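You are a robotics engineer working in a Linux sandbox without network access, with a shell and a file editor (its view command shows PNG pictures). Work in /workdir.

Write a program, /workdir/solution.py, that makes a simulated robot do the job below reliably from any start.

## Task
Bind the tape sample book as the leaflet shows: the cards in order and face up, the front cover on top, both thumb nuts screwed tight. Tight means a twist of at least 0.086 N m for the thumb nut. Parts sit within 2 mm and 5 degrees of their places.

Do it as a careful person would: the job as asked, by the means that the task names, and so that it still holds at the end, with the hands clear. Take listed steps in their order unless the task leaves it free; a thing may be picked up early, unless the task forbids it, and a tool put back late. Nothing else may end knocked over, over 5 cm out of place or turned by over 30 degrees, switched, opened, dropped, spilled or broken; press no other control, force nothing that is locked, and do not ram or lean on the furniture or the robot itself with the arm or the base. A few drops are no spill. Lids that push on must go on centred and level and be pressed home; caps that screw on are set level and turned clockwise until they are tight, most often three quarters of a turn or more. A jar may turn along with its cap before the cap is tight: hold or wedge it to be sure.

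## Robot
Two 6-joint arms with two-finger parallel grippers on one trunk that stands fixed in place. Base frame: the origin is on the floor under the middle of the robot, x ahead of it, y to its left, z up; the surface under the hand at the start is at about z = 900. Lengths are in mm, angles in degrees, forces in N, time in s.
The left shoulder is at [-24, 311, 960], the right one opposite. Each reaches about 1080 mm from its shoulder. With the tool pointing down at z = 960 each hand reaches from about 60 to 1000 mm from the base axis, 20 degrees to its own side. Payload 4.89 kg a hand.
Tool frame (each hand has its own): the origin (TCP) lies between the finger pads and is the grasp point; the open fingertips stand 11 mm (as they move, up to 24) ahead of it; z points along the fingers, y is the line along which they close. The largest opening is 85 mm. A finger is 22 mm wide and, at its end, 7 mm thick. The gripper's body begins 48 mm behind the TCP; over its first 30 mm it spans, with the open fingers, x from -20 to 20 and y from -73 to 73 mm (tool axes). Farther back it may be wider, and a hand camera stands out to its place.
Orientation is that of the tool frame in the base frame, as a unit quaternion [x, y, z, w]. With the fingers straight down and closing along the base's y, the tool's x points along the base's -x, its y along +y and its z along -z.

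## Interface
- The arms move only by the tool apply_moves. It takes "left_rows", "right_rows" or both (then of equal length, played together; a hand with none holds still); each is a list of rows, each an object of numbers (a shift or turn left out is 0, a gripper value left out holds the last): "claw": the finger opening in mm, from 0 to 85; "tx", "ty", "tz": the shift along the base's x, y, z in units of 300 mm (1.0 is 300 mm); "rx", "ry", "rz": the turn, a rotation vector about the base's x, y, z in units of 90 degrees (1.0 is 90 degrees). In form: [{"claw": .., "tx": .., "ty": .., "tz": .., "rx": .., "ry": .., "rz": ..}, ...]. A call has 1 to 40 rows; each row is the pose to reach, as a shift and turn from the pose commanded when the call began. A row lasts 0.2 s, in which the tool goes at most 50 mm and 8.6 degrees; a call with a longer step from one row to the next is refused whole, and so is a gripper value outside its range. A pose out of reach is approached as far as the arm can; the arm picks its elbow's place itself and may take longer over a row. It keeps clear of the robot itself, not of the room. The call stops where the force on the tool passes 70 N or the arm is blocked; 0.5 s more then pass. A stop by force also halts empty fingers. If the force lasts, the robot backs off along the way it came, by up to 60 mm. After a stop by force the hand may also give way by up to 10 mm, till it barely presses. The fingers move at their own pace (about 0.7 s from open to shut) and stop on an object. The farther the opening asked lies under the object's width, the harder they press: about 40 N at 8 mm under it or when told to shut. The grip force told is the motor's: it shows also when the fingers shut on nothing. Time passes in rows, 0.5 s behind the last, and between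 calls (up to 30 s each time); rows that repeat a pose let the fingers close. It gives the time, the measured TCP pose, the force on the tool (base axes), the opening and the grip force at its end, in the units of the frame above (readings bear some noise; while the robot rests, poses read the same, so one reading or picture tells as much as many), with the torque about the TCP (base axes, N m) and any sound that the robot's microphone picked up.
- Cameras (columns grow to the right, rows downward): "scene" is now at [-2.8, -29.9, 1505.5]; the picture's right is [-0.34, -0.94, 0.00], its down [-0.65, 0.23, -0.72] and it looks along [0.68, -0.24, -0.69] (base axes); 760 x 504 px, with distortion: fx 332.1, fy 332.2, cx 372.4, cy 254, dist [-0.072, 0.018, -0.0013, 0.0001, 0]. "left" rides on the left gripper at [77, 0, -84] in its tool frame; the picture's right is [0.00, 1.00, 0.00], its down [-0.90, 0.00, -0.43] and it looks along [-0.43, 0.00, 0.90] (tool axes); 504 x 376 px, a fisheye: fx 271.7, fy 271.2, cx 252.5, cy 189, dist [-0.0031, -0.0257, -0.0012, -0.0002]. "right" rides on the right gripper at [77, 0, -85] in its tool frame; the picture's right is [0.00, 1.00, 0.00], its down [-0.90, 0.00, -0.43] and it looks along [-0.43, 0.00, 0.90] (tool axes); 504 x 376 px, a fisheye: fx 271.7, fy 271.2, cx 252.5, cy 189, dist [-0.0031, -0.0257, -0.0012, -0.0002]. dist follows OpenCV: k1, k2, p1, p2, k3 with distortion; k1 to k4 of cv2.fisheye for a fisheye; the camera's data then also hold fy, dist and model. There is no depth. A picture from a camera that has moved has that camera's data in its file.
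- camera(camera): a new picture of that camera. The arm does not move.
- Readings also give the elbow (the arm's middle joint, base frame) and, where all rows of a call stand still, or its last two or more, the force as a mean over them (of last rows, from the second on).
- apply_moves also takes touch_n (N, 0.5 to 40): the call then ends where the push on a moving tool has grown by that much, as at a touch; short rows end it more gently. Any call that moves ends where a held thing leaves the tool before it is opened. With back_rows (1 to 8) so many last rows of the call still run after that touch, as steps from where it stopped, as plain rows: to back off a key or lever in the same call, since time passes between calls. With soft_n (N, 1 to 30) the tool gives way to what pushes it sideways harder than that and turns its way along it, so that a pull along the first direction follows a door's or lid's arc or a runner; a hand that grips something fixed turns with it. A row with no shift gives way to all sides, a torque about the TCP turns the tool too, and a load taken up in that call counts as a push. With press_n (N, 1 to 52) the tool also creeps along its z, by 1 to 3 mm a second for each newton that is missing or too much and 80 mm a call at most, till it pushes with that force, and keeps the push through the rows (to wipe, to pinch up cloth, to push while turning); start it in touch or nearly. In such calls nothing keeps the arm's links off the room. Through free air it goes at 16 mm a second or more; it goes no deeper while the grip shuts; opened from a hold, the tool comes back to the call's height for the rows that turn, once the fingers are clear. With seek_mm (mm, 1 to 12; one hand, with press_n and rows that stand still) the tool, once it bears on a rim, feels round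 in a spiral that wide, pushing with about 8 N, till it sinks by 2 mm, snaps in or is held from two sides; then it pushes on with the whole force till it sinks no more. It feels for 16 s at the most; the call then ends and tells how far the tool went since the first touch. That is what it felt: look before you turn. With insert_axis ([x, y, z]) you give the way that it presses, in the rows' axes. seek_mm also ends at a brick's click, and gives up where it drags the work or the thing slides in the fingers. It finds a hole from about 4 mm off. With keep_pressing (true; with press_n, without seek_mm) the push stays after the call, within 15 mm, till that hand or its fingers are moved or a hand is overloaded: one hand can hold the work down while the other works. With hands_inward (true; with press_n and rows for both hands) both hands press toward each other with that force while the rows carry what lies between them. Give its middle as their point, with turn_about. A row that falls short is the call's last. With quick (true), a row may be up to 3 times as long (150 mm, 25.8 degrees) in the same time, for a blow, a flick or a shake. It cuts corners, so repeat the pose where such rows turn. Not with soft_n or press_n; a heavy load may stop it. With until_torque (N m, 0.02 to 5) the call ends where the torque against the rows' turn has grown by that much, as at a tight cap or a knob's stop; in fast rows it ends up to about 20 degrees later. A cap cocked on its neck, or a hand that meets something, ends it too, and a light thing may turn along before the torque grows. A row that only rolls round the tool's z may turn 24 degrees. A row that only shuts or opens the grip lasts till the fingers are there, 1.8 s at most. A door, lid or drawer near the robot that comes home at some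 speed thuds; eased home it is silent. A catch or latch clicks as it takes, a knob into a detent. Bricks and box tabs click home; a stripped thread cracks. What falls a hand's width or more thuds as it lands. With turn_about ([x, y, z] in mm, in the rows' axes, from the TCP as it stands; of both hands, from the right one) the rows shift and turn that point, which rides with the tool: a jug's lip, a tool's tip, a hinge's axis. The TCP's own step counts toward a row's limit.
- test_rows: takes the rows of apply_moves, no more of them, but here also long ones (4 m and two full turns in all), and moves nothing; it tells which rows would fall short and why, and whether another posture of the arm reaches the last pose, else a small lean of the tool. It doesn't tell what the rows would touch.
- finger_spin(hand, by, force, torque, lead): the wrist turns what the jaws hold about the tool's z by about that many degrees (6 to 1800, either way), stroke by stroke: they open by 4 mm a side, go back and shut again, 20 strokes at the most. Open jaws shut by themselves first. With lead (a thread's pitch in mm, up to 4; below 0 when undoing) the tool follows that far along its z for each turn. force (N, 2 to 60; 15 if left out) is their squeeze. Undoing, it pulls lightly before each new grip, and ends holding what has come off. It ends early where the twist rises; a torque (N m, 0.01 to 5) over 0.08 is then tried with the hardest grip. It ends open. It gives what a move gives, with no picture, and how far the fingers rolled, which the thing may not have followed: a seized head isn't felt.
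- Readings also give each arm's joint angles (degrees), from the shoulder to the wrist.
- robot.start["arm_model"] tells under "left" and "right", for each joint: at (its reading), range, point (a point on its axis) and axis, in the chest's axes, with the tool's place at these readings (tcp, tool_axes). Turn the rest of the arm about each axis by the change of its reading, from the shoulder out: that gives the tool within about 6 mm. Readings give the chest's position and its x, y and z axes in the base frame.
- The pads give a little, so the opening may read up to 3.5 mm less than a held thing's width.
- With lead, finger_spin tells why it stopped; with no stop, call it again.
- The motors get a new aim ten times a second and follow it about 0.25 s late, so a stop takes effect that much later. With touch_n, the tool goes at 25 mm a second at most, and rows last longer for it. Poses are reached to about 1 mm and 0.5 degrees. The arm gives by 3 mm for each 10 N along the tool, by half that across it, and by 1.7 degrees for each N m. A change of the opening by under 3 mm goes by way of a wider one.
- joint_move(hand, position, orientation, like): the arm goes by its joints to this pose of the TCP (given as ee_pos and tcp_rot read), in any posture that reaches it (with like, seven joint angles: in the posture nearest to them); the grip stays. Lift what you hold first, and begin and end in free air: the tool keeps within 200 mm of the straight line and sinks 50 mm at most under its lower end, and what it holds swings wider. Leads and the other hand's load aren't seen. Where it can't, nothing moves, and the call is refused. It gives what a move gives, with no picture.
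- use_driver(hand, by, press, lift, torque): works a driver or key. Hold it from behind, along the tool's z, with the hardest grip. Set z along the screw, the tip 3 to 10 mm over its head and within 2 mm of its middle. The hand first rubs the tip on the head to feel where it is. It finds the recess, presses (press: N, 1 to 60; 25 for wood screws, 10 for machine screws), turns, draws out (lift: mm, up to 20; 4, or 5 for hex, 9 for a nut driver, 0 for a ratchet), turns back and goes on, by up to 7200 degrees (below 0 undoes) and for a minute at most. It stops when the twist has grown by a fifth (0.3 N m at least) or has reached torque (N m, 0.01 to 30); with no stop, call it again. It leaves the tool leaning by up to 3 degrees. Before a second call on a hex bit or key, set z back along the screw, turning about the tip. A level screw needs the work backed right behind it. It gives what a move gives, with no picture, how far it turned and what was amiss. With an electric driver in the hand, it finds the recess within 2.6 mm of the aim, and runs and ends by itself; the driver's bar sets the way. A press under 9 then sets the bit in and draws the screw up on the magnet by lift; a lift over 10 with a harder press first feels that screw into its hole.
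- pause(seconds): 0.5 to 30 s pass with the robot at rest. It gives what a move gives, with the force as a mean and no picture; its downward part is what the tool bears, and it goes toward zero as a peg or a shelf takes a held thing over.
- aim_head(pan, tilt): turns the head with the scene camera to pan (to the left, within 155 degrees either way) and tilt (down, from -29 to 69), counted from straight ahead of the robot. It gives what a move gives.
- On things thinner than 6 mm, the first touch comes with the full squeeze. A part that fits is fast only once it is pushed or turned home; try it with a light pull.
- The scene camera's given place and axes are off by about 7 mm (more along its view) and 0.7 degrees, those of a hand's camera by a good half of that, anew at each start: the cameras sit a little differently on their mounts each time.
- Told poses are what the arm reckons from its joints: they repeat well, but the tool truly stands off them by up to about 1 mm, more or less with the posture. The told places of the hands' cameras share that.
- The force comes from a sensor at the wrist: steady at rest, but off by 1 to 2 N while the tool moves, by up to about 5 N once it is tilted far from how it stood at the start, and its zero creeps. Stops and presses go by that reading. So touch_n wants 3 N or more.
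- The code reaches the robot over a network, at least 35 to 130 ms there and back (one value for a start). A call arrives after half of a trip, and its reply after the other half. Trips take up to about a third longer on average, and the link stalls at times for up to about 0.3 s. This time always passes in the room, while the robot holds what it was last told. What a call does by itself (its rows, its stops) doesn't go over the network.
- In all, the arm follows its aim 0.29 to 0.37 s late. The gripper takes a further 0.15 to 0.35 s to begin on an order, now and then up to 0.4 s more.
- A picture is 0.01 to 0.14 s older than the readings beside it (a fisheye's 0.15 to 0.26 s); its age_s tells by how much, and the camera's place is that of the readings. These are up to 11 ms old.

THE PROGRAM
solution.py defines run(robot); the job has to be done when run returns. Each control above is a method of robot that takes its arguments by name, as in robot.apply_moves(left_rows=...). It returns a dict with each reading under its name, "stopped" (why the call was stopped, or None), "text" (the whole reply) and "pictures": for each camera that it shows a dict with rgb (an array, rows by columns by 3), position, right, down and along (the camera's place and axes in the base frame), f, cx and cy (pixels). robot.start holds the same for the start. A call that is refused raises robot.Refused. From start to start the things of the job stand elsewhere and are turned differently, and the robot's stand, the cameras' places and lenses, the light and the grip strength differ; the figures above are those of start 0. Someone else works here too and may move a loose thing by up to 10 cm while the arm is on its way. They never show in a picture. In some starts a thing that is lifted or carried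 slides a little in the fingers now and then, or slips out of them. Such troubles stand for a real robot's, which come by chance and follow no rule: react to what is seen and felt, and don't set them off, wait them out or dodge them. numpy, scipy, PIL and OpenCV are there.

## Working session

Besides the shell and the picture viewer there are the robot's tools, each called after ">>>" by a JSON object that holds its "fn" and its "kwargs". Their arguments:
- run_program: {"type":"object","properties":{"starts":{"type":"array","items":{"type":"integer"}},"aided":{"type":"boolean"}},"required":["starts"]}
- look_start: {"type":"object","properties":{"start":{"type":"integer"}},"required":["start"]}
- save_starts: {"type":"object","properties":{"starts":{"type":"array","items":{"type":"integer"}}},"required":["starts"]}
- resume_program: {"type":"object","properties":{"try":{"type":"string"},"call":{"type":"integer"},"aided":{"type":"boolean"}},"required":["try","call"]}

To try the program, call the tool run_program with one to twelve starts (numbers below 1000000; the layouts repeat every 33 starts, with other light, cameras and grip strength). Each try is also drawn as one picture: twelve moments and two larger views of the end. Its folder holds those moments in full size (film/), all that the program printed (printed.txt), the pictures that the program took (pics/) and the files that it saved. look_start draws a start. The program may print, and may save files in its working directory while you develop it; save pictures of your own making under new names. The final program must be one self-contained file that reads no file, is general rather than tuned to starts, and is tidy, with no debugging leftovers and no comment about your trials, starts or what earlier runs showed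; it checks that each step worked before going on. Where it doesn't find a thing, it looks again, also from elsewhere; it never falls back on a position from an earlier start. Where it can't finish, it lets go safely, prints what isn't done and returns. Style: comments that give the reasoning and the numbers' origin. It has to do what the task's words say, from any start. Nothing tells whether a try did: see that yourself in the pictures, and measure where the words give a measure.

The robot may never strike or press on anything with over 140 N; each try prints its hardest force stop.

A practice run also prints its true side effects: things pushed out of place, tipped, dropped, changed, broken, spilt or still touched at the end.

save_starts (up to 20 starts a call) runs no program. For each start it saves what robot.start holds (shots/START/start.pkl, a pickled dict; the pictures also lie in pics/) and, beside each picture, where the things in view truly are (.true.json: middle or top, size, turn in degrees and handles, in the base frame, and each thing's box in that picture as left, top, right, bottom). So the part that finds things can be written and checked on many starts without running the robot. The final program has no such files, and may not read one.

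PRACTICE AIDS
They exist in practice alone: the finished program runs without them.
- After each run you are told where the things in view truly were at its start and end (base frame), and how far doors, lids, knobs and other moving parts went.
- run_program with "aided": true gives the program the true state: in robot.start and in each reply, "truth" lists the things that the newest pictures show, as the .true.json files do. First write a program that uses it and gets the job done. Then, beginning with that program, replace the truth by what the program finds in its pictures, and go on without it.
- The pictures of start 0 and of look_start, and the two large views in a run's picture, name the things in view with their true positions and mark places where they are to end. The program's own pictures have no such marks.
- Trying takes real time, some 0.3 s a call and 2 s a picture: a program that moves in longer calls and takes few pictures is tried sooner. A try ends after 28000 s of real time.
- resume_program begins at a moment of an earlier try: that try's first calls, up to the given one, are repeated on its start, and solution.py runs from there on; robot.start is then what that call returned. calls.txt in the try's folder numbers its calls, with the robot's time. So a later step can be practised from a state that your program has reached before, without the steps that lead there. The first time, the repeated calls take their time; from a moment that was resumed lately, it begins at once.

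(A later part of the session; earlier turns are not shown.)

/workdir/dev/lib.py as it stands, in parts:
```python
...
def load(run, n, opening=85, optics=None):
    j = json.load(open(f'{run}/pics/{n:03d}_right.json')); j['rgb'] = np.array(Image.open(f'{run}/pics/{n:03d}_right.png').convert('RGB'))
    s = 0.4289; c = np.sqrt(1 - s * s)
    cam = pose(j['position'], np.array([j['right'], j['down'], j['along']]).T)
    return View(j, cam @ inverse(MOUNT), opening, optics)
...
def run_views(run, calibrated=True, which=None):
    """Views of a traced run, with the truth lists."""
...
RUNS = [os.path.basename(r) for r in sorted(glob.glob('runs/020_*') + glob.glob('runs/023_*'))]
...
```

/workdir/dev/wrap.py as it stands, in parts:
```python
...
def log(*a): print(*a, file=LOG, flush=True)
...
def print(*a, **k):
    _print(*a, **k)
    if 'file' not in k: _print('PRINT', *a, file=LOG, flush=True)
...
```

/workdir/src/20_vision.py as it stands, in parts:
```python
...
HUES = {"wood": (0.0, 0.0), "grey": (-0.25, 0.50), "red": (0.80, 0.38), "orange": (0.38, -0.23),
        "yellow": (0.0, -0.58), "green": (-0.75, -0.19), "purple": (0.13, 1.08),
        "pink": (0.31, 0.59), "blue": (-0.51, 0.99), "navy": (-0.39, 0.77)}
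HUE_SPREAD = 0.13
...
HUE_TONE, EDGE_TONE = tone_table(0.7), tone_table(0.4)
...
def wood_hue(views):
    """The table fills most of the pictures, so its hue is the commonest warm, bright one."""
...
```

View /tmp/m.png

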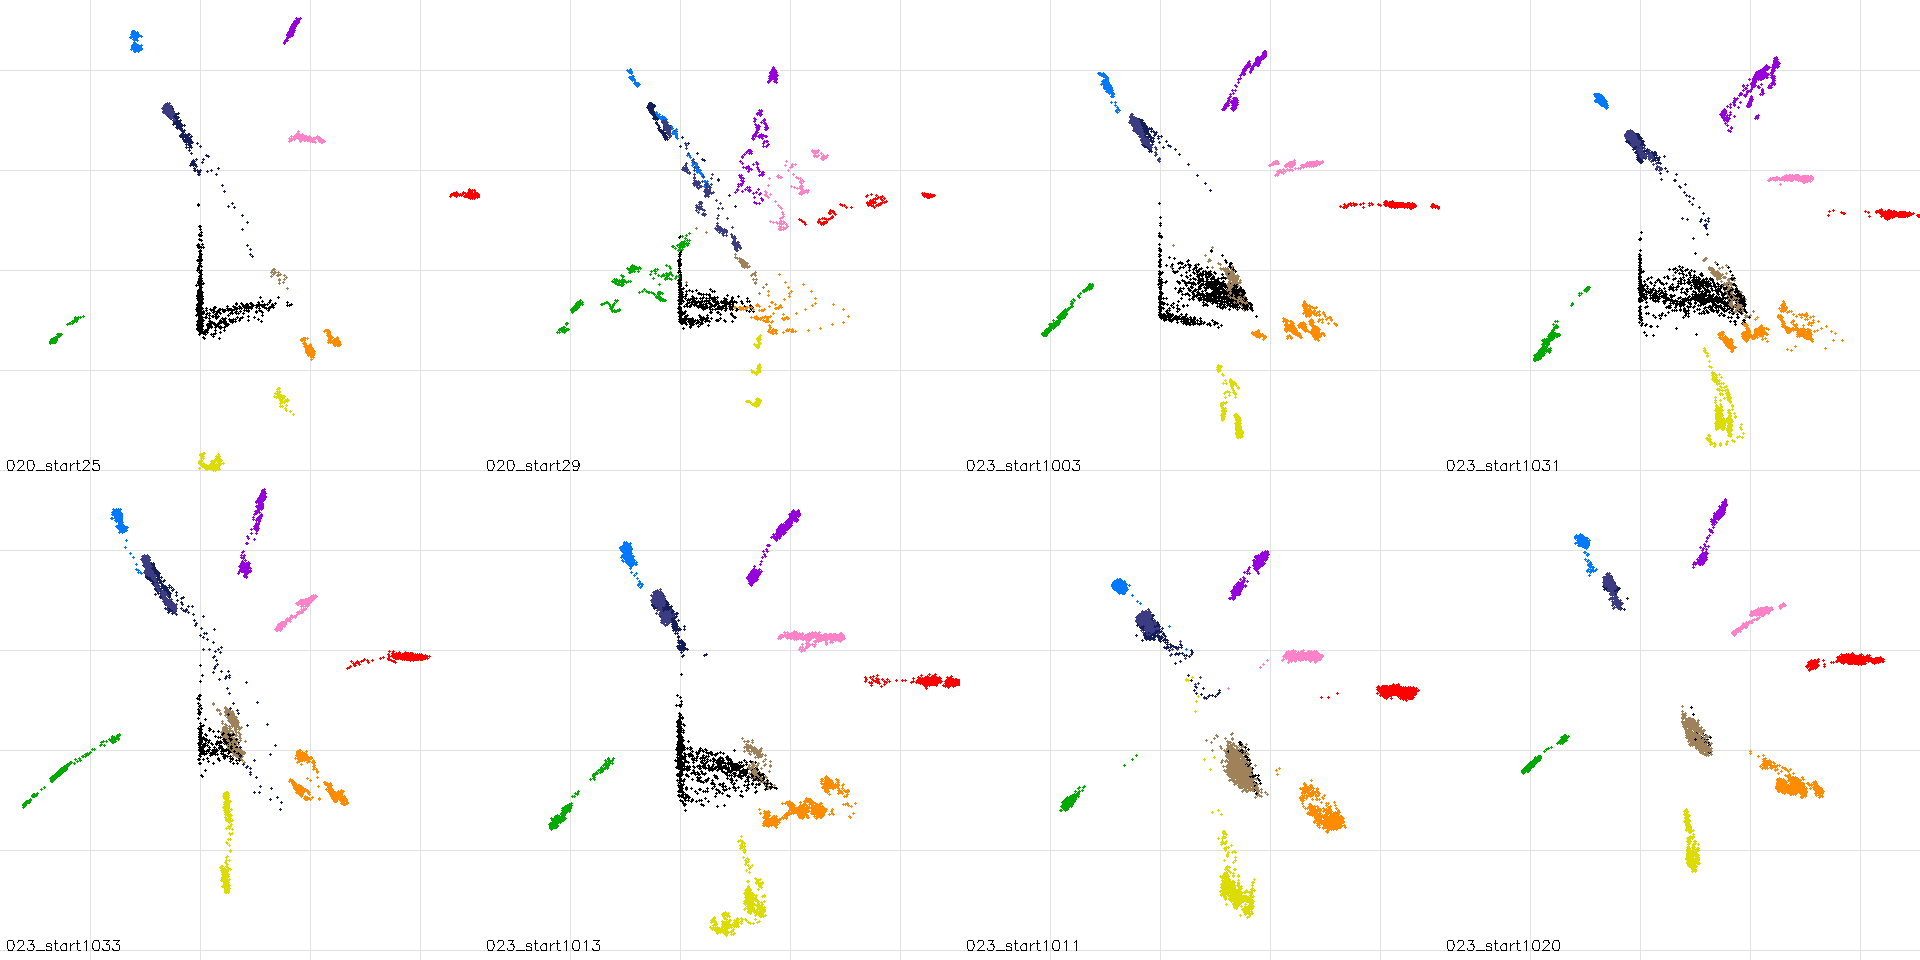

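```bash
cd /workdir && cat > /tmp/a.py <<'E'
exec(open('/workdir/dev/lib.py').read())
for r in ('020_start8','020_start24','020_start2'):
    R=pickle.load(open(f'runs/{r}/views.pkl','rb')); files=sorted(glob.glob(f'runs/{r}/pics/*_right.png')); files=files[len(files)-len(R):]
    out=[]
    for i in range(min(40,len(R))):
        im=np.array(Image.open(files[i]).convert('RGB')).astype(float)
        d=np.linalg.norm(np.array(R[i]['p'])-R[i-1]['p'])
        out.append('%s%.0f/%.0f%%'%('=' if d<6 else '',im[20:200,100:400].mean(),100*(im[20:200,100:400,0]>252).mean()))
    print(r,' '.join(out))
print(R[0]['pic'].keys())
E
python3 /tmp/a.py
```

```text
020_start8 177/51% 187/56% 196/67% 187/51% 163/19% 180/49% 191/62% 188/41% 182/58% =188/69% =175/52% 154/43% =181/65% =183/68% 137/17% 174/57% 178/46% 188/68% 189/61% =188/59% 154/40% 191/72% 188/68% 195/77% =186/46% 179/51% 181/44% 199/69% 186/51% 178/44% 174/29% 197/64% 184/41% 170/31% 171/21% 199/65% 196/57% 195/78% 179/48% 173/24%
020_start24 154/3% 175/13% 174/0% 201/56% 180/25% =187/0% =170/5% 133/2% 124/0% 120/0% 128/0% 126/0% 146/8% =135/0% 187/54% 140/13% 135/0% 129/0% 137/0% =147/1% 144/0% 141/2% 143/0% 146/1% 149/0% 151/0% 175/42% 131/0% 131/0% 121/0% 128/0% 113/0% 158/1% 148/8% 151/4% 128/7% 130/0% 128/5% 138/0% =141/0%
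020_start2 138/0% 183/10% 183/19% 160/0% 146/0% =184/13% =123/0% 166/4% 106/0% 151/0% 171/7% 181/31% 175/0% =184/22% 136/0% 175/14% 181/22% 183/23% 180/0% =183/6% 120/1% 195/69% 179/0% =183/3% 195/41% 181/0% =185/1% 155/29% 181/36% 164/0% 177/17% 173/1% =166/0% 125/0% 155/0% 168/4% 165/0% 172/3% =168/0% 161/21%
dict_keys(['position', 'right', 'down', 'along', 'f', 'cx', 'cy', 'fy', 'dist', 'model', 'age_s'])
```

```bash
cd /workdir && cat > /tmp/cm.py <<'E'
exec(open('/workdir/dev/lib.py').read())
from scipy.optimize import minimize
D=pickle.load(open('/tmp/lab.pkl','rb'))
def tone(x,st=0.7):
    v=x/255.; l=np.where(v<0.04045,v/12.92,((v+0.055)/1.055)**2.4); return np.log(l/(1-st*l)+0.004)/2.2
FULL=tone(np.array(254.0))
def costs(logs,wood,e_wood=0.6,e_other=0.3):
    out=[]
    for n,h in HUES.items():
        a=np.array([h[0]+wood[0],0,h[1]+wood[1]]); k=a.argmin()
        p=logs[...,[k]]+(a-a[k]); e=np.maximum(p[...,a.argmax()]-FULL,0)
        d=np.minimum(p,FULL)-np.minimum(logs,FULL)
        out.append((((d[...,0]-d[...,1])**2+(d[...,2]-d[...,1])**2)/HUE_SPREAD**2+(e/(e_wood if n=='wood' else e_other))**2)/2)
    return np.stack(out)
def wood2(V):
    logs=np.concatenate([np.log(v.smooth)[:,140:365][v.free[:,140:365]>0][::53] for v in V])
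    pr=np.array([10.]+[1]*9)[:,None]
    return minimize(lambda w:-np.log((pr*np.exp(-costs(logs,w))).sum(0)+0.05).mean(),(0.3,-0.55),method='Nelder-Mead',options=dict(xatol=0.005,fatol=1e-3)).x
names=list(HUES)
for r in RUNS:
    L,o=run_views(r); V=L[:4]; w=wood2(V); w0=wood_hue(V); line=''
    for ww,eo,ew in ((w0,None,None),(w,0.3,0.6),(w,0.2,0.6)):
        for n in ('wood','orange','yellow','pink','red'):
            x=D[r][n]; l=tone(x[:,:3])
            if eo is None:
                h=l[:,[0,2]]-l[:,[1]]-ww; c=np.stack([((h-hh)**2).sum(-1) for hh in HUES.values()])/(2*HUE_SPREAD**2)
            else: c=costs(l,ww,ew,eo)
            p=np.exp(c.min(0)-c); p/=p.sum(0)
            worst=min(p[names.index(n)][x[:,3]==i].mean() for i in set(x[:,3]))
            if n=='wood': line+=' | w>o %.2f'%max(p[names.index('orange')][x[:,3]==i].mean() for i in set(x[:,3]))
            else: line+=' %s %.2f'%(n[0],worst)
    print(r[9:],w0,w,line)
E
python3 /tmp/cm.py
```

```text
1 [ 0.31 -0.47] [ 0.29 -0.46]  | w>o 0.01 o 0.96 y 0.91 p 1.00 r 1.00 | w>o 0.11 o 0.97 y 0.94 p 0.90 r 1.00 | w>o 0.08 o 0.97 y 0.94 p 0.97 r 1.00
2 [ 0.28 -0.45] [ 0.27 -0.44]  | w>o 0.01 o 0.99 y 0.94 p 1.00 r 0.99 | w>o 0.14 o 1.00 y 0.95 p 0.93 r 1.00 | w>o 0.09 o 1.00 y 0.95 p 0.97 r 1.00
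24 [ 0.26 -0.54] [ 0.26 -0.51]  | w>o 0.01 o 0.90 y 1.00 p 1.00 r 1.00 | w>o 0.17 o 0.93 y 1.00 p 0.92 r 1.00 | w>o 0.11 o 0.93 y 1.00 p 0.98 r 1.00
25 [ 0.  -0.7] [ 0.32 -0.68]  | w>o 0.19 o 1.00 y 0.04 p 0.84 r 1.00 | w>o 0.03 o 0.87 y 0.98 p 0.05 r 1.00 | w>o 0.00 o 0.82 y 0.98 p 0.02 r 1.00
27 [ 0.21 -0.52] [ 0.21 -0.49]  | w>o 0.01 o 0.99 y 0.91 p 1.00 r 1.00 | w>o 0.10 o 0.99 y 0.96 p 0.96 r 1.00 | w>o 0.07 o 0.99 y 0.96 p 0.97 r 1.00
29 [ 0.   -0.62] [ 0.25 -0.57]  | w>o 0.22 o 0.95 y 0.13 p 0.69 r 0.93 | w>o 0.20 o 0.64 y 0.68 p 0.84 r 0.44 | w>o 0.04 o 0.55 y 0.68 p 0.89 r 0.44
3 [ 0.29 -0.5 ] [ 0.29 -0.49]  | w>o 0.01 o 0.94 y 1.00 p 1.00 r 0.99 | w>o 0.07 o 0.96 y 1.00 p 0.93 r 1.00 | w>o 0.04 o 0.96 y 1.00 p 0.98 r 1.00
30 [ 0.19 -0.48] [ 0.19 -0.44]  | w>o 0.01 o 1.00 y 1.00 p 1.00 r 1.00 | w>o 0.15 o 1.00 y 1.00 p 0.95 r 1.00 | w>o 0.09 o 1.00 y 1.00 p 0.97 r 1.00
32 [ 0.33 -0.49] [ 0.33 -0.47]  | w>o 0.01 o 0.99 y 1.00 p 1.00 r 1.00 | w>o 0.08 o 0.99 y 1.00 p 0.94 r 1.00 | w>o 0.03 o 0.99 y 1.00 p 0.99 r 1.00
5 [ 0.25 -0.53] [ 0.26 -0.52]  | w>o 0.01 o 0.99 y 1.00 p 1.00 r 1.00 | w>o 0.11 o 0.99 y 1.00 p 0.94 r 1.00 | w>o 0.06 o 0.99 y 1.00 p 0.99 r 1.00
7 [ 0.26 -0.49] [ 0.24 -0.44]  | w>o 0.02 o 0.80 y 0.98 p 1.00 r 1.00 | w>o 0.15 o 0.93 y 0.99 p 0.93 r 1.00 | w>o 0.11 o 0.93 y 0.99 p 0.95 r 1.00
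8 [ 0.17 -0.69] [ 0.42 -0.66]  | w>o 0.17 o 1.00 y 0.13 p 0.41 r 1.00 | w>o 0.02 o 0.85 y 0.75 p 0.87 r 0.96 | w>o 0.00 o 0.80 y 0.75 p 0.83 r 0.96
1001 [ 0.22 -0.51] [ 0.22 -0.5 ]  | w>o 0.01 o 0.97 y 1.00 p 1.00 r 0.99 | w>o 0.15 o 0.97 y 1.00 p 0.94 r 0.99 | w>o 0.11 o 0.97 y 1.00 p 0.97 r 0.99
1003 [ 0.33 -0.59] [ 0.32 -0.6 ]  | w>o 0.03 o 0.45 y 0.99 p 0.99 r 0.93 | w>o 0.10 o 0.82 y 0.99 p 0.96 r 0.94 | w>o 0.03 o 0.74 y 0.99 p 0.99 r 0.94
1011 [ 0.38 -0.63] [ 0.36 -0.61]  | w>o 0.01 o 0.94 y 0.80 p 0.98 r 0.95 | w>o 0.12 o 0.97 y 0.80 p 0.90 r 0.96 | w>o 0.07 o 0.97 y 0.80 p 0.96 r 0.96
1013 [ 0.   -0.58] [ 0.34 -0.63]  | w>o 0.87 o 0.98 y 0.74 p 0.12 r 1.00 | w>o 0.04 o 0.73 y 0.97 p 0.95 r 0.91 | w>o 0.01 o 0.58 y 0.97 p 0.92 r 0.91
1015 [ 0.17 -0.55] [ 0.19 -0.52]  | w>o 0.02 o 0.99 y 0.99 p 1.00 r 1.00 | w>o 0.13 o 0.99 y 1.00 p 0.96 r 1.00 | w>o 0.06 o 0.99 y 1.00 p 0.99 r 1.00
1018 [ 0.3  -0.54] [ 0.28 -0.51]  | w>o 0.00 o 0.18 y 0.99 p 0.91 r 0.91 | w>o 0.06 o 0.81 y 1.00 p 0.82 r 0.94 | w>o 0.02 o 0.70 y 1.00 p 0.82 r 0.94
1019 [ 0.26 -0.57] [ 0.25 -0.53]  | w>o 0.03 o 0.91 y 0.67 p 1.00 r 0.83 | w>o 0.36 o 0.96 y 0.86 p 0.99 r 0.92 | w>o 0.27 o 0.96 y 0.86 p 0.99 r 0.92
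1020 [ 0.27 -0.45] [ 0.25 -0.42]  | w>o 0.01 o 0.98 y 0.99 p 0.99 r 0.80 | w>o 0.15 o 0.99 y 0.99 p 0.96 r 0.88 | w>o 0.10 o 0.99 y 0.99 p 0.98 r 0.88
1028 [ 0.25 -0.68] [ 0.27 -0.65]  | w>o 0.01 o 0.83 y 0.80 p 0.93 r 0.93 | w>o 0.08 o 0.90 y 0.92 p 0.91 r 0.93 | w>o 0.02 o 0.89 y 0.92 p 0.92 r 0.93
1029 [ 0.17 -0.51] [ 0.18 -0.5 ]  | w>o 0.02 o 0.97 y 0.98 p 1.00 r 0.96 | w>o 0.16 o 0.97 y 0.98 p 0.99 r 0.96 | w>o 0.12 o 0.97 y 0.98 p 0.99 r 0.96
1031 [ 0.42 -0.67] [ 0.4  -0.64]  | w>o 0.00 o 0.03 y 0.93 p 1.00 r 0.95 | w>o 0.10 o 0.58 y 0.94 p 0.95 r 0.96 | w>o 0.05 o 0.37 y 0.94 p 0.99 r 0.96
1033 [ 0.14 -0.47] [ 0.15 -0.44]  | w>o 0.01 o 0.88 y 0.51 p 0.99 r 0.98 | w>o 0.14 o 0.92 y 0.74 p 0.98 r 0.99 | w>o 0.08 o 0.92 y 0.74 p 0.99 r 0.99
```

```bash
cd /workdir && cat > /tmp/cm.py <<'E'
exec(open('/workdir/dev/lib.py').read())
from scipy.optimize import minimize
D=pickle.load(open('/tmp/lab.pkl','rb'))
def tone(x,st=0.7):
    v=x/255.; l=np.where(v<0.04045,v/12.92,((v+0.055)/1.055)**2.4); return np.log(l/(1-st*l)+0.004)/2.2
FULL=tone(np.array(255.0))
H=np.array(list(HUES.values()))
def costs(logs,pal,pen=0.0):
    hue=logs[...,[0,2]]-logs[...,[1]]; room=FULL-logs[...,[1]]; out=[]
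    for n,h in HUES.items():
        e=pal[:2]+pal[2]*np.array(h); off=hue-np.minimum(e,room)
        if n=='wood': off[...,1]=np.where(room[...,0]<0.03,np.minimum(off[...,1],0)+0.4*np.maximum(off[...,1],0),off[...,1])
        c=(off**2).sum(-1)/(2*HUE_SPREAD**2)
        if pen and n!='wood': c=c+(np.maximum(e.max()-room[...,0],0)/pen)**2/2
        out.append(c)
    return np.stack(out)
def wood2(V):
    logs=np.concatenate([np.log(v.smooth)[:,120:385][v.free[:,120:385]>0][::53] for v in V])
    pr=np.array([3.]+[1]*9)[:,None]
    return minimize(lambda w:-np.log((pr*np.exp(-2*costs(logs,w))).sum(0)+0.05).mean(),(0.3,-0.55,1.0),method='Nelder-Mead',options=dict(xatol=0.005,fatol=1e-3)).x
names=list(HUES)
for r in RUNS:
    L,o=run_views(r); V=L[:4]; w=wood2(V); line=''
    for pen in (0,0.4):
        for n in ('wood','orange','yellow','pink','red','purple'):
            x=D[r][n]; l=tone(x[:,:3]); c=costs(l,w,pen)
            p=np.exp(c.min(0)-c); p/=p.sum(0)
            worst=min(p[names.index(n)][x[:,3]==i].mean() for i in set(x[:,3]))
            if n=='wood': line+=' | w>o %.2f g %.2f p %.2f |'%tuple(max(p[names.index(k)][x[:,3]==i].mean() for i in set(x[:,3])) for k in ('orange','grey','pink'))
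            else: line+=' %s %.2f'%(n[0],worst)
    print(r[9:],w,line)
E
python3 /tmp/cm.py
```

```text
1 [ 0.29 -0.45  0.73]  | w>o 0.20 g 0.02 p 0.01 | o 0.94 y 0.98 p 0.86 r 1.00 p 1.00 | w>o 0.19 g 0.02 p 0.01 | o 0.94 y 0.98 p 0.86 r 1.00 p 1.00
2 [ 0.27 -0.44  0.72]  | w>o 0.20 g 0.06 p 0.01 | o 0.97 y 0.97 p 0.74 r 1.00 p 1.00 | w>o 0.19 g 0.06 p 0.01 | o 0.97 y 0.97 p 0.74 r 1.00 p 1.00
24 [ 0.26 -0.5   0.78]  | w>o 0.36 g 0.01 p 0.00 | o 0.92 y 1.00 p 0.84 r 1.00 p 1.00 | w>o 0.32 g 0.01 p 0.00 | o 0.92 y 1.00 p 0.85 r 1.00 p 1.00
25 [ 0.39 -0.64  0.56]  | w>o 0.30 g 0.10 p 0.07 | o 0.44 y 0.99 p 0.00 r 1.00 p 0.99 | w>o 0.21 g 0.13 p 0.04 | o 0.43 y 0.99 p 0.00 r 1.00 p 0.99
27 [ 0.21 -0.49  0.74]  | w>o 0.09 g 0.02 p 0.00 | o 0.97 y 0.98 p 0.89 r 1.00 p 1.00 | w>o 0.09 g 0.02 p 0.00 | o 0.97 y 0.98 p 0.89 r 1.00 p 1.00
29 [ 0.28 -0.53  0.82]  | w>o 0.64 g 0.02 p 0.00 | o 0.76 y 0.85 p 0.78 r 0.58 p 0.57 | w>o 0.45 g 0.02 p 0.00 | o 0.74 y 0.85 p 0.79 r 0.58 p 0.57
3 [ 0.29 -0.48  0.73]  | w>o 0.31 g 0.04 p 0.00 | o 0.89 y 1.00 p 0.75 r 1.00 p 1.00 | w>o 0.28 g 0.04 p 0.00 | o 0.89 y 1.00 p 0.75 r 1.00 p 1.00
30 [ 0.2  -0.45  0.8 ]  | w>o 0.22 g 0.01 p 0.00 | o 0.98 y 1.00 p 0.79 r 1.00 p 1.00 | w>o 0.20 g 0.01 p 0.00 | o 0.98 y 1.00 p 0.81 r 1.00 p 1.00
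32 [ 0.33 -0.46  0.78]  | w>o 0.42 g 0.02 p 0.01 | o 0.98 y 1.00 p 0.85 r 1.00 p 1.00 | w>o 0.32 g 0.02 p 0.01 | o 0.98 y 1.00 p 0.85 r 1.00 p 1.00
5 [ 0.25 -0.51  0.78]  | w>o 0.32 g 0.02 p 0.00 | o 0.98 y 1.00 p 0.91 r 1.00 p 0.96 | w>o 0.29 g 0.02 p 0.00 | o 0.98 y 1.00 p 0.91 r 1.00 p 0.96
7 [ 0.25 -0.44  0.8 ]  | w>o 0.43 g 0.04 p 0.00 | o 0.89 y 0.99 p 0.75 r 1.00 p 1.00 | w>o 0.35 g 0.04 p 0.00 | o 0.89 y 0.99 p 0.77 r 1.00 p 1.00
8 [ 0.48 -0.64  0.49]  | w>o 0.31 g 0.10 p 0.03 | o 0.54 y 0.90 p 0.02 r 0.97 p 0.97 | w>o 0.24 g 0.10 p 0.02 | o 0.54 y 0.90 p 0.02 r 0.97 p 0.97
1001 [ 0.23 -0.5   0.75]  | w>o 0.15 g 0.03 p 0.00 | o 0.98 y 1.00 p 0.77 r 0.99 p 0.99 | w>o 0.15 g 0.03 p 0.00 | o 0.98 y 1.00 p 0.77 r 0.99 p 0.99
1003 [ 0.33 -0.57  0.74]  | w>o 0.54 g 0.07 p 0.02 | o 0.70 y 0.99 p 0.60 r 0.98 p 0.98 | w>o 0.50 g 0.09 p 0.02 | o 0.68 y 0.99 p 0.61 r 0.98 p 0.98
1011 [ 0.36 -0.6   0.71]  | w>o 0.26 g 0.05 p 0.01 | o 0.97 y 0.82 p 0.68 r 0.98 p 0.98 | w>o 0.25 g 0.05 p 0.01 | o 0.97 y 0.82 p 0.68 r 0.98 p 0.98
1013 [ 0.36 -0.59  0.79]  | w>o 0.35 g 0.08 p 0.03 | o 0.65 y 0.99 p 0.49 r 0.96 p 0.98 | w>o 0.30 g 0.13 p 0.02 | o 0.60 y 0.99 p 0.50 r 0.96 p 0.98
1015 [ 0.19 -0.51  0.81]  | w>o 0.37 g 0.02 p 0.01 | o 0.99 y 1.00 p 0.83 r 1.00 p 1.00 | w>o 0.32 g 0.03 p 0.01 | o 0.99 y 1.00 p 0.85 r 1.00 p 1.00
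1018 [ 0.29 -0.51  0.86]  | w>o 0.44 g 0.03 p 0.01 | o 0.75 y 1.00 p 0.67 r 0.97 p 0.98 | w>o 0.32 g 0.05 p 0.01 | o 0.71 y 1.00 p 0.68 r 0.97 p 0.98
1019 [ 0.25 -0.53  0.72]  | w>o 0.40 g 0.02 p 0.00 | o 0.95 y 0.93 p 0.87 r 0.98 p 0.99 | w>o 0.37 g 0.02 p 0.00 | o 0.95 y 0.93 p 0.87 r 0.98 p 0.99
1020 [ 0.26 -0.43  0.76]  | w>o 0.25 g 0.03 p 0.00 | o 0.99 y 0.99 p 0.76 r 0.96 p 0.99 | w>o 0.23 g 0.03 p 0.00 | o 0.99 y 0.99 p 0.76 r 0.96 p 0.99
1028 [ 0.27 -0.61  0.87]  | w>o 0.52 g 0.02 p 0.00 | o 0.80 y 0.98 p 0.87 r 0.94 p 1.00 | w>o 0.40 g 0.03 p 0.00 | o 0.79 y 0.98 p 0.87 r 0.94 p 1.00
1029 [ 0.18 -0.49  0.73]  | w>o 0.15 g 0.03 p 0.00 | o 0.97 y 0.99 p 0.76 r 0.99 p 0.99 | w>o 0.15 g 0.03 p 0.00 | o 0.97 y 0.99 p 0.76 r 0.99 p 0.99
1031 [ 0.41 -0.62  0.68]  | w>o 0.37 g 0.06 p 0.03 | o 0.54 y 0.99 p 0.56 r 0.99 p 0.98 | w>o 0.31 g 0.09 p 0.02 | o 0.48 y 0.99 p 0.57 r 0.99 p 0.98
1033 [ 0.15 -0.43  0.89]  | w>o 0.53 g 0.01 p 0.02 | o 0.94 y 0.87 p 0.92 r 0.99 p 0.96 | w>o 0.42 g 0.02 p 0.01 | o 0.94 y 0.87 p 0.93 r 0.99 p 0.96
```

```bash
cd /workdir && cat > /tmp/a.py <<'E'
exec(open('/workdir/dev/lib.py').read())
D=pickle.load(open('/tmp/lab.pkl','rb'))
def tone(x,st=0.7):
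    v=x/255.; l=np.where(v<0.04045,v/12.92,((v+0.055)/1.055)**2.4); return np.log(l/(1-st*l)+0.004)/2.2
bins=[60,120,160,190,210,225,238,246,252,256]
print(bins)
for r in RUNS:
    x=D[r]['wood']; l=tone(x[:,:3]); line=''
    for a,b in zip(bins,bins[1:]):
        m=(x[:,1]>=a)&(x[:,1]<b)
        line+=' %5.2f'%np.median(l[m,2]-l[m,1]) if m.sum()>15 else '     .'
    line+=' |'
    for a,b in zip(bins,bins[1:]):
        m=(x[:,0]>=a)&(x[:,0]<b)
        line+=' %5.2f'%np.median(l[m,0]-l[m,1]) if m.sum()>15 else '     .'
    l=tone(D[r]['back'][:,:3]); 
    print('%5s'%r[9:],line,'| navy',np.median(l[:,[0,2]]-l[:,[1]],axis=0))
E
python3 /tmp/a.py
```

```text
[60, 120, 160, 190, 210, 225, 238, 246, 252, 256]
    1  -0.44 -0.48 -0.54 -0.50 -0.42 -0.46     .     .     . |  0.28  0.30  0.31  0.30  0.30  0.30  0.30  0.32  0.30 | navy [-0.1   0.27]
    2  -0.38 -0.47 -0.46 -0.44 -0.44 -0.38 -0.34     .     . |  0.23  0.26  0.27  0.25  0.25  0.29  0.30  0.32  0.28 | navy [-0.12  0.31]
   24  -0.50 -0.50 -0.57 -0.56 -0.52 -0.50 -0.49 -0.50     . |     .  0.31  0.31  0.32  0.28  0.26  0.28  0.27  0.23 | navy [-0.1   0.24]
   25      .     . -0.52 -0.60 -0.68 -0.69 -0.72 -0.76 -0.68 |     .     .     .  0.33  0.36     .     .  0.17  0.00 | navy [-0.11  0.25]
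   27  -0.43 -0.51 -0.55 -0.52 -0.48     .     .     .     . |  0.22  0.25  0.25  0.22  0.21  0.22     .     .     . | navy [-0.13  0.24]
   29  -0.46 -0.46 -0.54 -0.60 -0.65 -0.68 -0.68 -0.68 -0.65 |     .  0.28  0.29  0.33     .     .     .     .  0.05 | navy [-0.13  0.31]
    3  -0.44 -0.47 -0.51 -0.48 -0.49 -0.50 -0.47     .     . |     .  0.27  0.29  0.28  0.27  0.28  0.32  0.34  0.28 | navy [-0.12  0.29]
   30  -0.38 -0.43 -0.50 -0.50 -0.51 -0.48 -0.43 -0.41 -0.45 |  0.18  0.19  0.21     .  0.19  0.19  0.21  0.21  0.15 | navy [-0.17  0.31]
   32  -0.42 -0.46 -0.53 -0.53 -0.49 -0.47 -0.49 -0.49 -0.42 |     .  0.30  0.33  0.33  0.32  0.33  0.34  0.35  0.29 | navy [-0.09  0.29]
    5  -0.48 -0.50 -0.56 -0.53 -0.51 -0.53 -0.52     .     . |     .  0.26  0.26  0.24  0.24  0.25  0.26  0.27  0.26 | navy [-0.14  0.24]
    7  -0.43 -0.47 -0.54 -0.45 -0.47 -0.51 -0.48 -0.48 -0.45 |  0.25  0.27  0.30  0.29  0.26  0.24  0.30  0.33  0.22 | navy [-0.11  0.27]
    8  -0.49 -0.48 -0.57 -0.65 -0.67 -0.68 -0.70 -0.73 -0.69 |     .     .  0.35  0.40     .     .     .  0.49  0.21 | navy [-0.07  0.24]
 1001  -0.42 -0.47 -0.52 -0.51 -0.47     .     .     .     . |  0.21  0.22  0.25  0.23  0.21  0.21  0.23     .     . | navy [-0.15  0.24]
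 1003  -0.52 -0.53 -0.61 -0.62 -0.62 -0.61 -0.61 -0.72 -0.63 |     .  0.31  0.33  0.34  0.34  0.33  0.34  0.34  0.22 | navy [-0.1   0.22]
 1011  -0.53 -0.60 -0.64 -0.60 -0.56     .     .     .     . |  0.31  0.33  0.35  0.34  0.35  0.36  0.38  0.40  0.40 | navy [-0.06  0.13]
 1013  -0.48 -0.51 -0.58 -0.63 -0.64 -0.60 -0.58 -0.58 -0.51 |     .  0.31  0.35  0.36  0.37  0.35  0.35  0.36  0.06 | navy [-0.09  0.23]
 1015  -0.46 -0.48 -0.53 -0.53 -0.51 -0.57 -0.56 -0.54 -0.48 |     .  0.21  0.23  0.18  0.16  0.16  0.16  0.22  0.14 | navy [-0.18  0.3 ]
 1018  -0.42 -0.43 -0.50 -0.55 -0.56 -0.53 -0.53 -0.55 -0.50 |     .  0.26  0.29  0.30  0.31  0.30  0.31  0.32  0.14 | navy [-0.13  0.32]
 1019  -0.50 -0.57 -0.60 -0.61 -0.61 -0.61 -0.63     .     . |  0.27  0.28  0.28  0.25  0.26  0.28  0.31  0.32  0.27 | navy [-0.1   0.19]
 1020  -0.37 -0.44 -0.46 -0.44 -0.46 -0.44     .     .     . |  0.24  0.24  0.27  0.26  0.24  0.25  0.27  0.29  0.29 | navy [-0.14  0.32]
 1028  -0.49 -0.51 -0.59 -0.68 -0.69 -0.69 -0.69 -0.72 -0.67 |  0.16  0.24  0.26  0.29  0.30  0.30  0.28  0.28  0.10 | navy [-0.16  0.23]
 1029  -0.42 -0.46 -0.52 -0.51 -0.52 -0.45     .     .     . |  0.18  0.18  0.19  0.18  0.16  0.17  0.16     .     . | navy [-0.19  0.26]
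 1031  -0.53 -0.58 -0.68 -0.66 -0.64 -0.62 -0.64 -0.63 -0.59 |  0.33  0.35  0.39  0.42  0.42  0.42  0.41  0.44  0.25 | navy [-0.02  0.15]
 1033  -0.34 -0.39 -0.44 -0.48 -0.48 -0.46 -0.48 -0.48 -0.45 |  0.14  0.16  0.17  0.14  0.14  0.14  0.14  0.15  0.06 | navy [-0.22  0.38]
```

```bash
cd /workdir && cat > /tmp/cm.py <<'E'
exec(open('/workdir/dev/lib.py').read())
D=pickle.load(open('/tmp/lab.pkl','rb'))
def tone(x,st=0.7):
    v=x/255.; l=np.where(v<0.04045,v/12.92,((v+0.055)/1.055)**2.4); return np.log(l/(1-st*l)+0.004)/2.2
FULL=tone(np.array(254.0))
def costs(logs,wood,e_wood=0.6,e_other=0.3):
    out=[]
    for n,h in HUES.items():
        a=np.array([h[0]+wood[0],0,h[1]+wood[1]]); k=a.argmin()
        p=logs[...,[k]]+(a-a[k]); e=np.maximum(p[...,a.argmax()]-FULL,0)
        d=np.minimum(p,FULL)-np.minimum(logs,FULL)
        out.append((((d[...,0]-d[...,1])**2+(d[...,2]-d[...,1])**2)/HUE_SPREAD**2+(e/(e_wood if n=='wood' else e_other))**2)/2)
    return np.stack(out)
def wood2(V):
    hues=[]
    for v in V:
        top=v.smooth.max(2); ok=(v.free>0)&(top<HUE_TONE[250])&(top>HUE_TONE[140])&(v.raw_hue[...,1]<-0.25); ok[:,:110]=0; ok[:,-110:]=0
        hues.append(v.raw_hue[ok][::3])
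    hues=np.concatenate(hues); mode=np.median(hues,axis=0)
    for radius in (0.3,0.2,0.12,0.12): mode=np.median(hues[np.linalg.norm(hues-mode,axis=1)<radius],axis=0)
    return mode
names=list(HUES)
for r in RUNS:
    L,o=run_views(r); V=L[:4]; w=wood2(V); line=''
    for pen in (0.25,):
        for n in ('wood','orange','yellow','pink','red','purple'):
            x=D[r][n]; l=tone(x[:,:3]); c=costs(l,w,0.6,pen)
            p=np.exp(c.min(0)-c); p/=p.sum(0)
            worst=min(p[names.index(n)][x[:,3]==i].mean() for i in set(x[:,3]))
            if n=='wood': line+=' | w>o %.2f y %.2f g %.2f p %.2f |'%tuple(max(p[names.index(k)][x[:,3]==i].mean() for i in set(x[:,3])) for k in ('orange','yellow','grey','pink'))
            else: line+=' %s %.2f'%(n[0],worst)
    l=tone(D[r]['back'][:,:3])
    print('%5s'%r[9:],w,line,np.median(l[:,[0,2]]-l[:,[1]],axis=0)-w)
E
python3 /tmp/cm.py
```

```text
    1 [ 0.31 -0.48]  | w>o 0.08 y 0.00 g 0.00 p 0.00 | o 0.96 y 0.90 p 0.95 r 1.00 p 1.00 [-0.41  0.74]
    2 [ 0.28 -0.46]  | w>o 0.10 y 0.00 g 0.01 p 0.00 | o 0.99 y 0.93 p 0.96 r 0.99 p 1.00 [-0.4   0.76]
   24 [ 0.27 -0.51]  | w>o 0.13 y 0.00 g 0.00 p 0.00 | o 0.91 y 1.00 p 0.96 r 1.00 p 1.00 [-0.37  0.76]
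   25 [ 0.35 -0.53]  | w>o 0.19 y 0.18 g 0.01 p 0.00 | o 0.74 y 1.00 p 0.85 r 1.00 p 1.00 [-0.46  0.78]
   27 [ 0.21 -0.52]  | w>o 0.08 y 0.00 g 0.00 p 0.00 | o 0.99 y 0.93 p 0.97 r 1.00 p 0.99 [-0.35  0.76]
   29 [ 0.17 -0.42]  | w>o 0.51 y 0.46 g 0.00 p 0.00 | o 0.91 y 0.89 p 0.48 r 0.68 p 0.25 [-0.3   0.72]
    3 [ 0.29 -0.5 ]  | w>o 0.05 y 0.00 g 0.00 p 0.00 | o 0.96 y 1.00 p 0.97 r 1.00 p 1.00 [-0.41  0.78]
   30 [ 0.19 -0.47]  | w>o 0.09 y 0.00 g 0.00 p 0.00 | o 1.00 y 1.00 p 0.96 r 1.00 p 1.00 [-0.36  0.78]
   32 [ 0.34 -0.5 ]  | w>o 0.03 y 0.00 g 0.01 p 0.00 | o 0.99 y 0.99 p 0.98 r 1.00 p 1.00 [-0.43  0.79]
    5 [ 0.26 -0.52]  | w>o 0.08 y 0.00 g 0.00 p 0.00 | o 0.99 y 1.00 p 0.97 r 1.00 p 0.93 [-0.4   0.76]
    7 [ 0.23 -0.4 ]  | w>o 0.19 y 0.01 g 0.00 p 0.00 | o 0.96 y 1.00 p 0.91 r 1.00 p 0.81 [-0.34  0.68]
    8 [ 0.42 -0.51]  | w>o 0.23 y 0.15 g 0.00 p 0.00 | o 0.86 y 1.00 p 0.99 r 0.99 p 1.00 [-0.5   0.75]
 1001 [ 0.23 -0.51]  | w>o 0.12 y 0.00 g 0.00 p 0.00 | o 0.97 y 1.00 p 0.96 r 0.99 p 0.98 [-0.37  0.76]
 1003 [ 0.34 -0.59]  | w>o 0.06 y 0.02 g 0.03 p 0.00 | o 0.77 y 0.99 p 0.98 r 0.93 p 0.97 [-0.43  0.82]
 1011 [ 0.37 -0.62]  | w>o 0.08 y 0.00 g 0.01 p 0.00 | o 0.95 y 0.80 p 0.94 r 0.96 p 0.96 [-0.43  0.75]
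 1013 [ 0.37 -0.58]  | w>o 0.06 y 0.02 g 0.03 p 0.00 | o 0.80 y 0.99 p 0.98 r 0.89 p 0.95 [-0.46  0.81]
 1015 [ 0.18 -0.53]  | w>o 0.09 y 0.02 g 0.01 p 0.00 | o 0.99 y 1.00 p 0.98 r 1.00 p 0.99 [-0.36  0.82]
 1018 [ 0.3  -0.53]  | w>o 0.02 y 0.00 g 0.04 p 0.00 | o 0.68 y 1.00 p 0.78 r 0.91 p 0.96 [-0.44  0.86]
 1019 [ 0.27 -0.56]  | w>o 0.20 y 0.01 g 0.00 p 0.00 | o 0.91 y 0.70 p 0.99 r 0.83 p 0.92 [-0.37  0.75]
 1020 [ 0.27 -0.44]  | w>o 0.09 y 0.00 g 0.00 p 0.00 | o 0.98 y 0.99 p 0.97 r 0.81 p 0.98 [-0.4   0.77]
 1028 [ 0.28 -0.61]  | w>o 0.09 y 0.05 g 0.01 p 0.00 | o 0.90 y 0.97 p 0.91 r 0.93 p 0.99 [-0.44  0.84]
 1029 [ 0.18 -0.51]  | w>o 0.13 y 0.00 g 0.00 p 0.00 | o 0.96 y 0.98 p 0.99 r 0.96 p 0.98 [-0.36  0.77]
 1031 [ 0.43 -0.67]  | w>o 0.04 y 0.00 g 0.03 p 0.00 | o 0.31 y 0.93 p 0.98 r 0.94 p 0.98 [-0.45  0.82]
 1033 [ 0.15 -0.47]  | w>o 0.08 y 0.04 g 0.03 p 0.01 | o 0.88 y 0.56 p 0.99 r 0.98 p 0.92 [-0.37  0.84]
```

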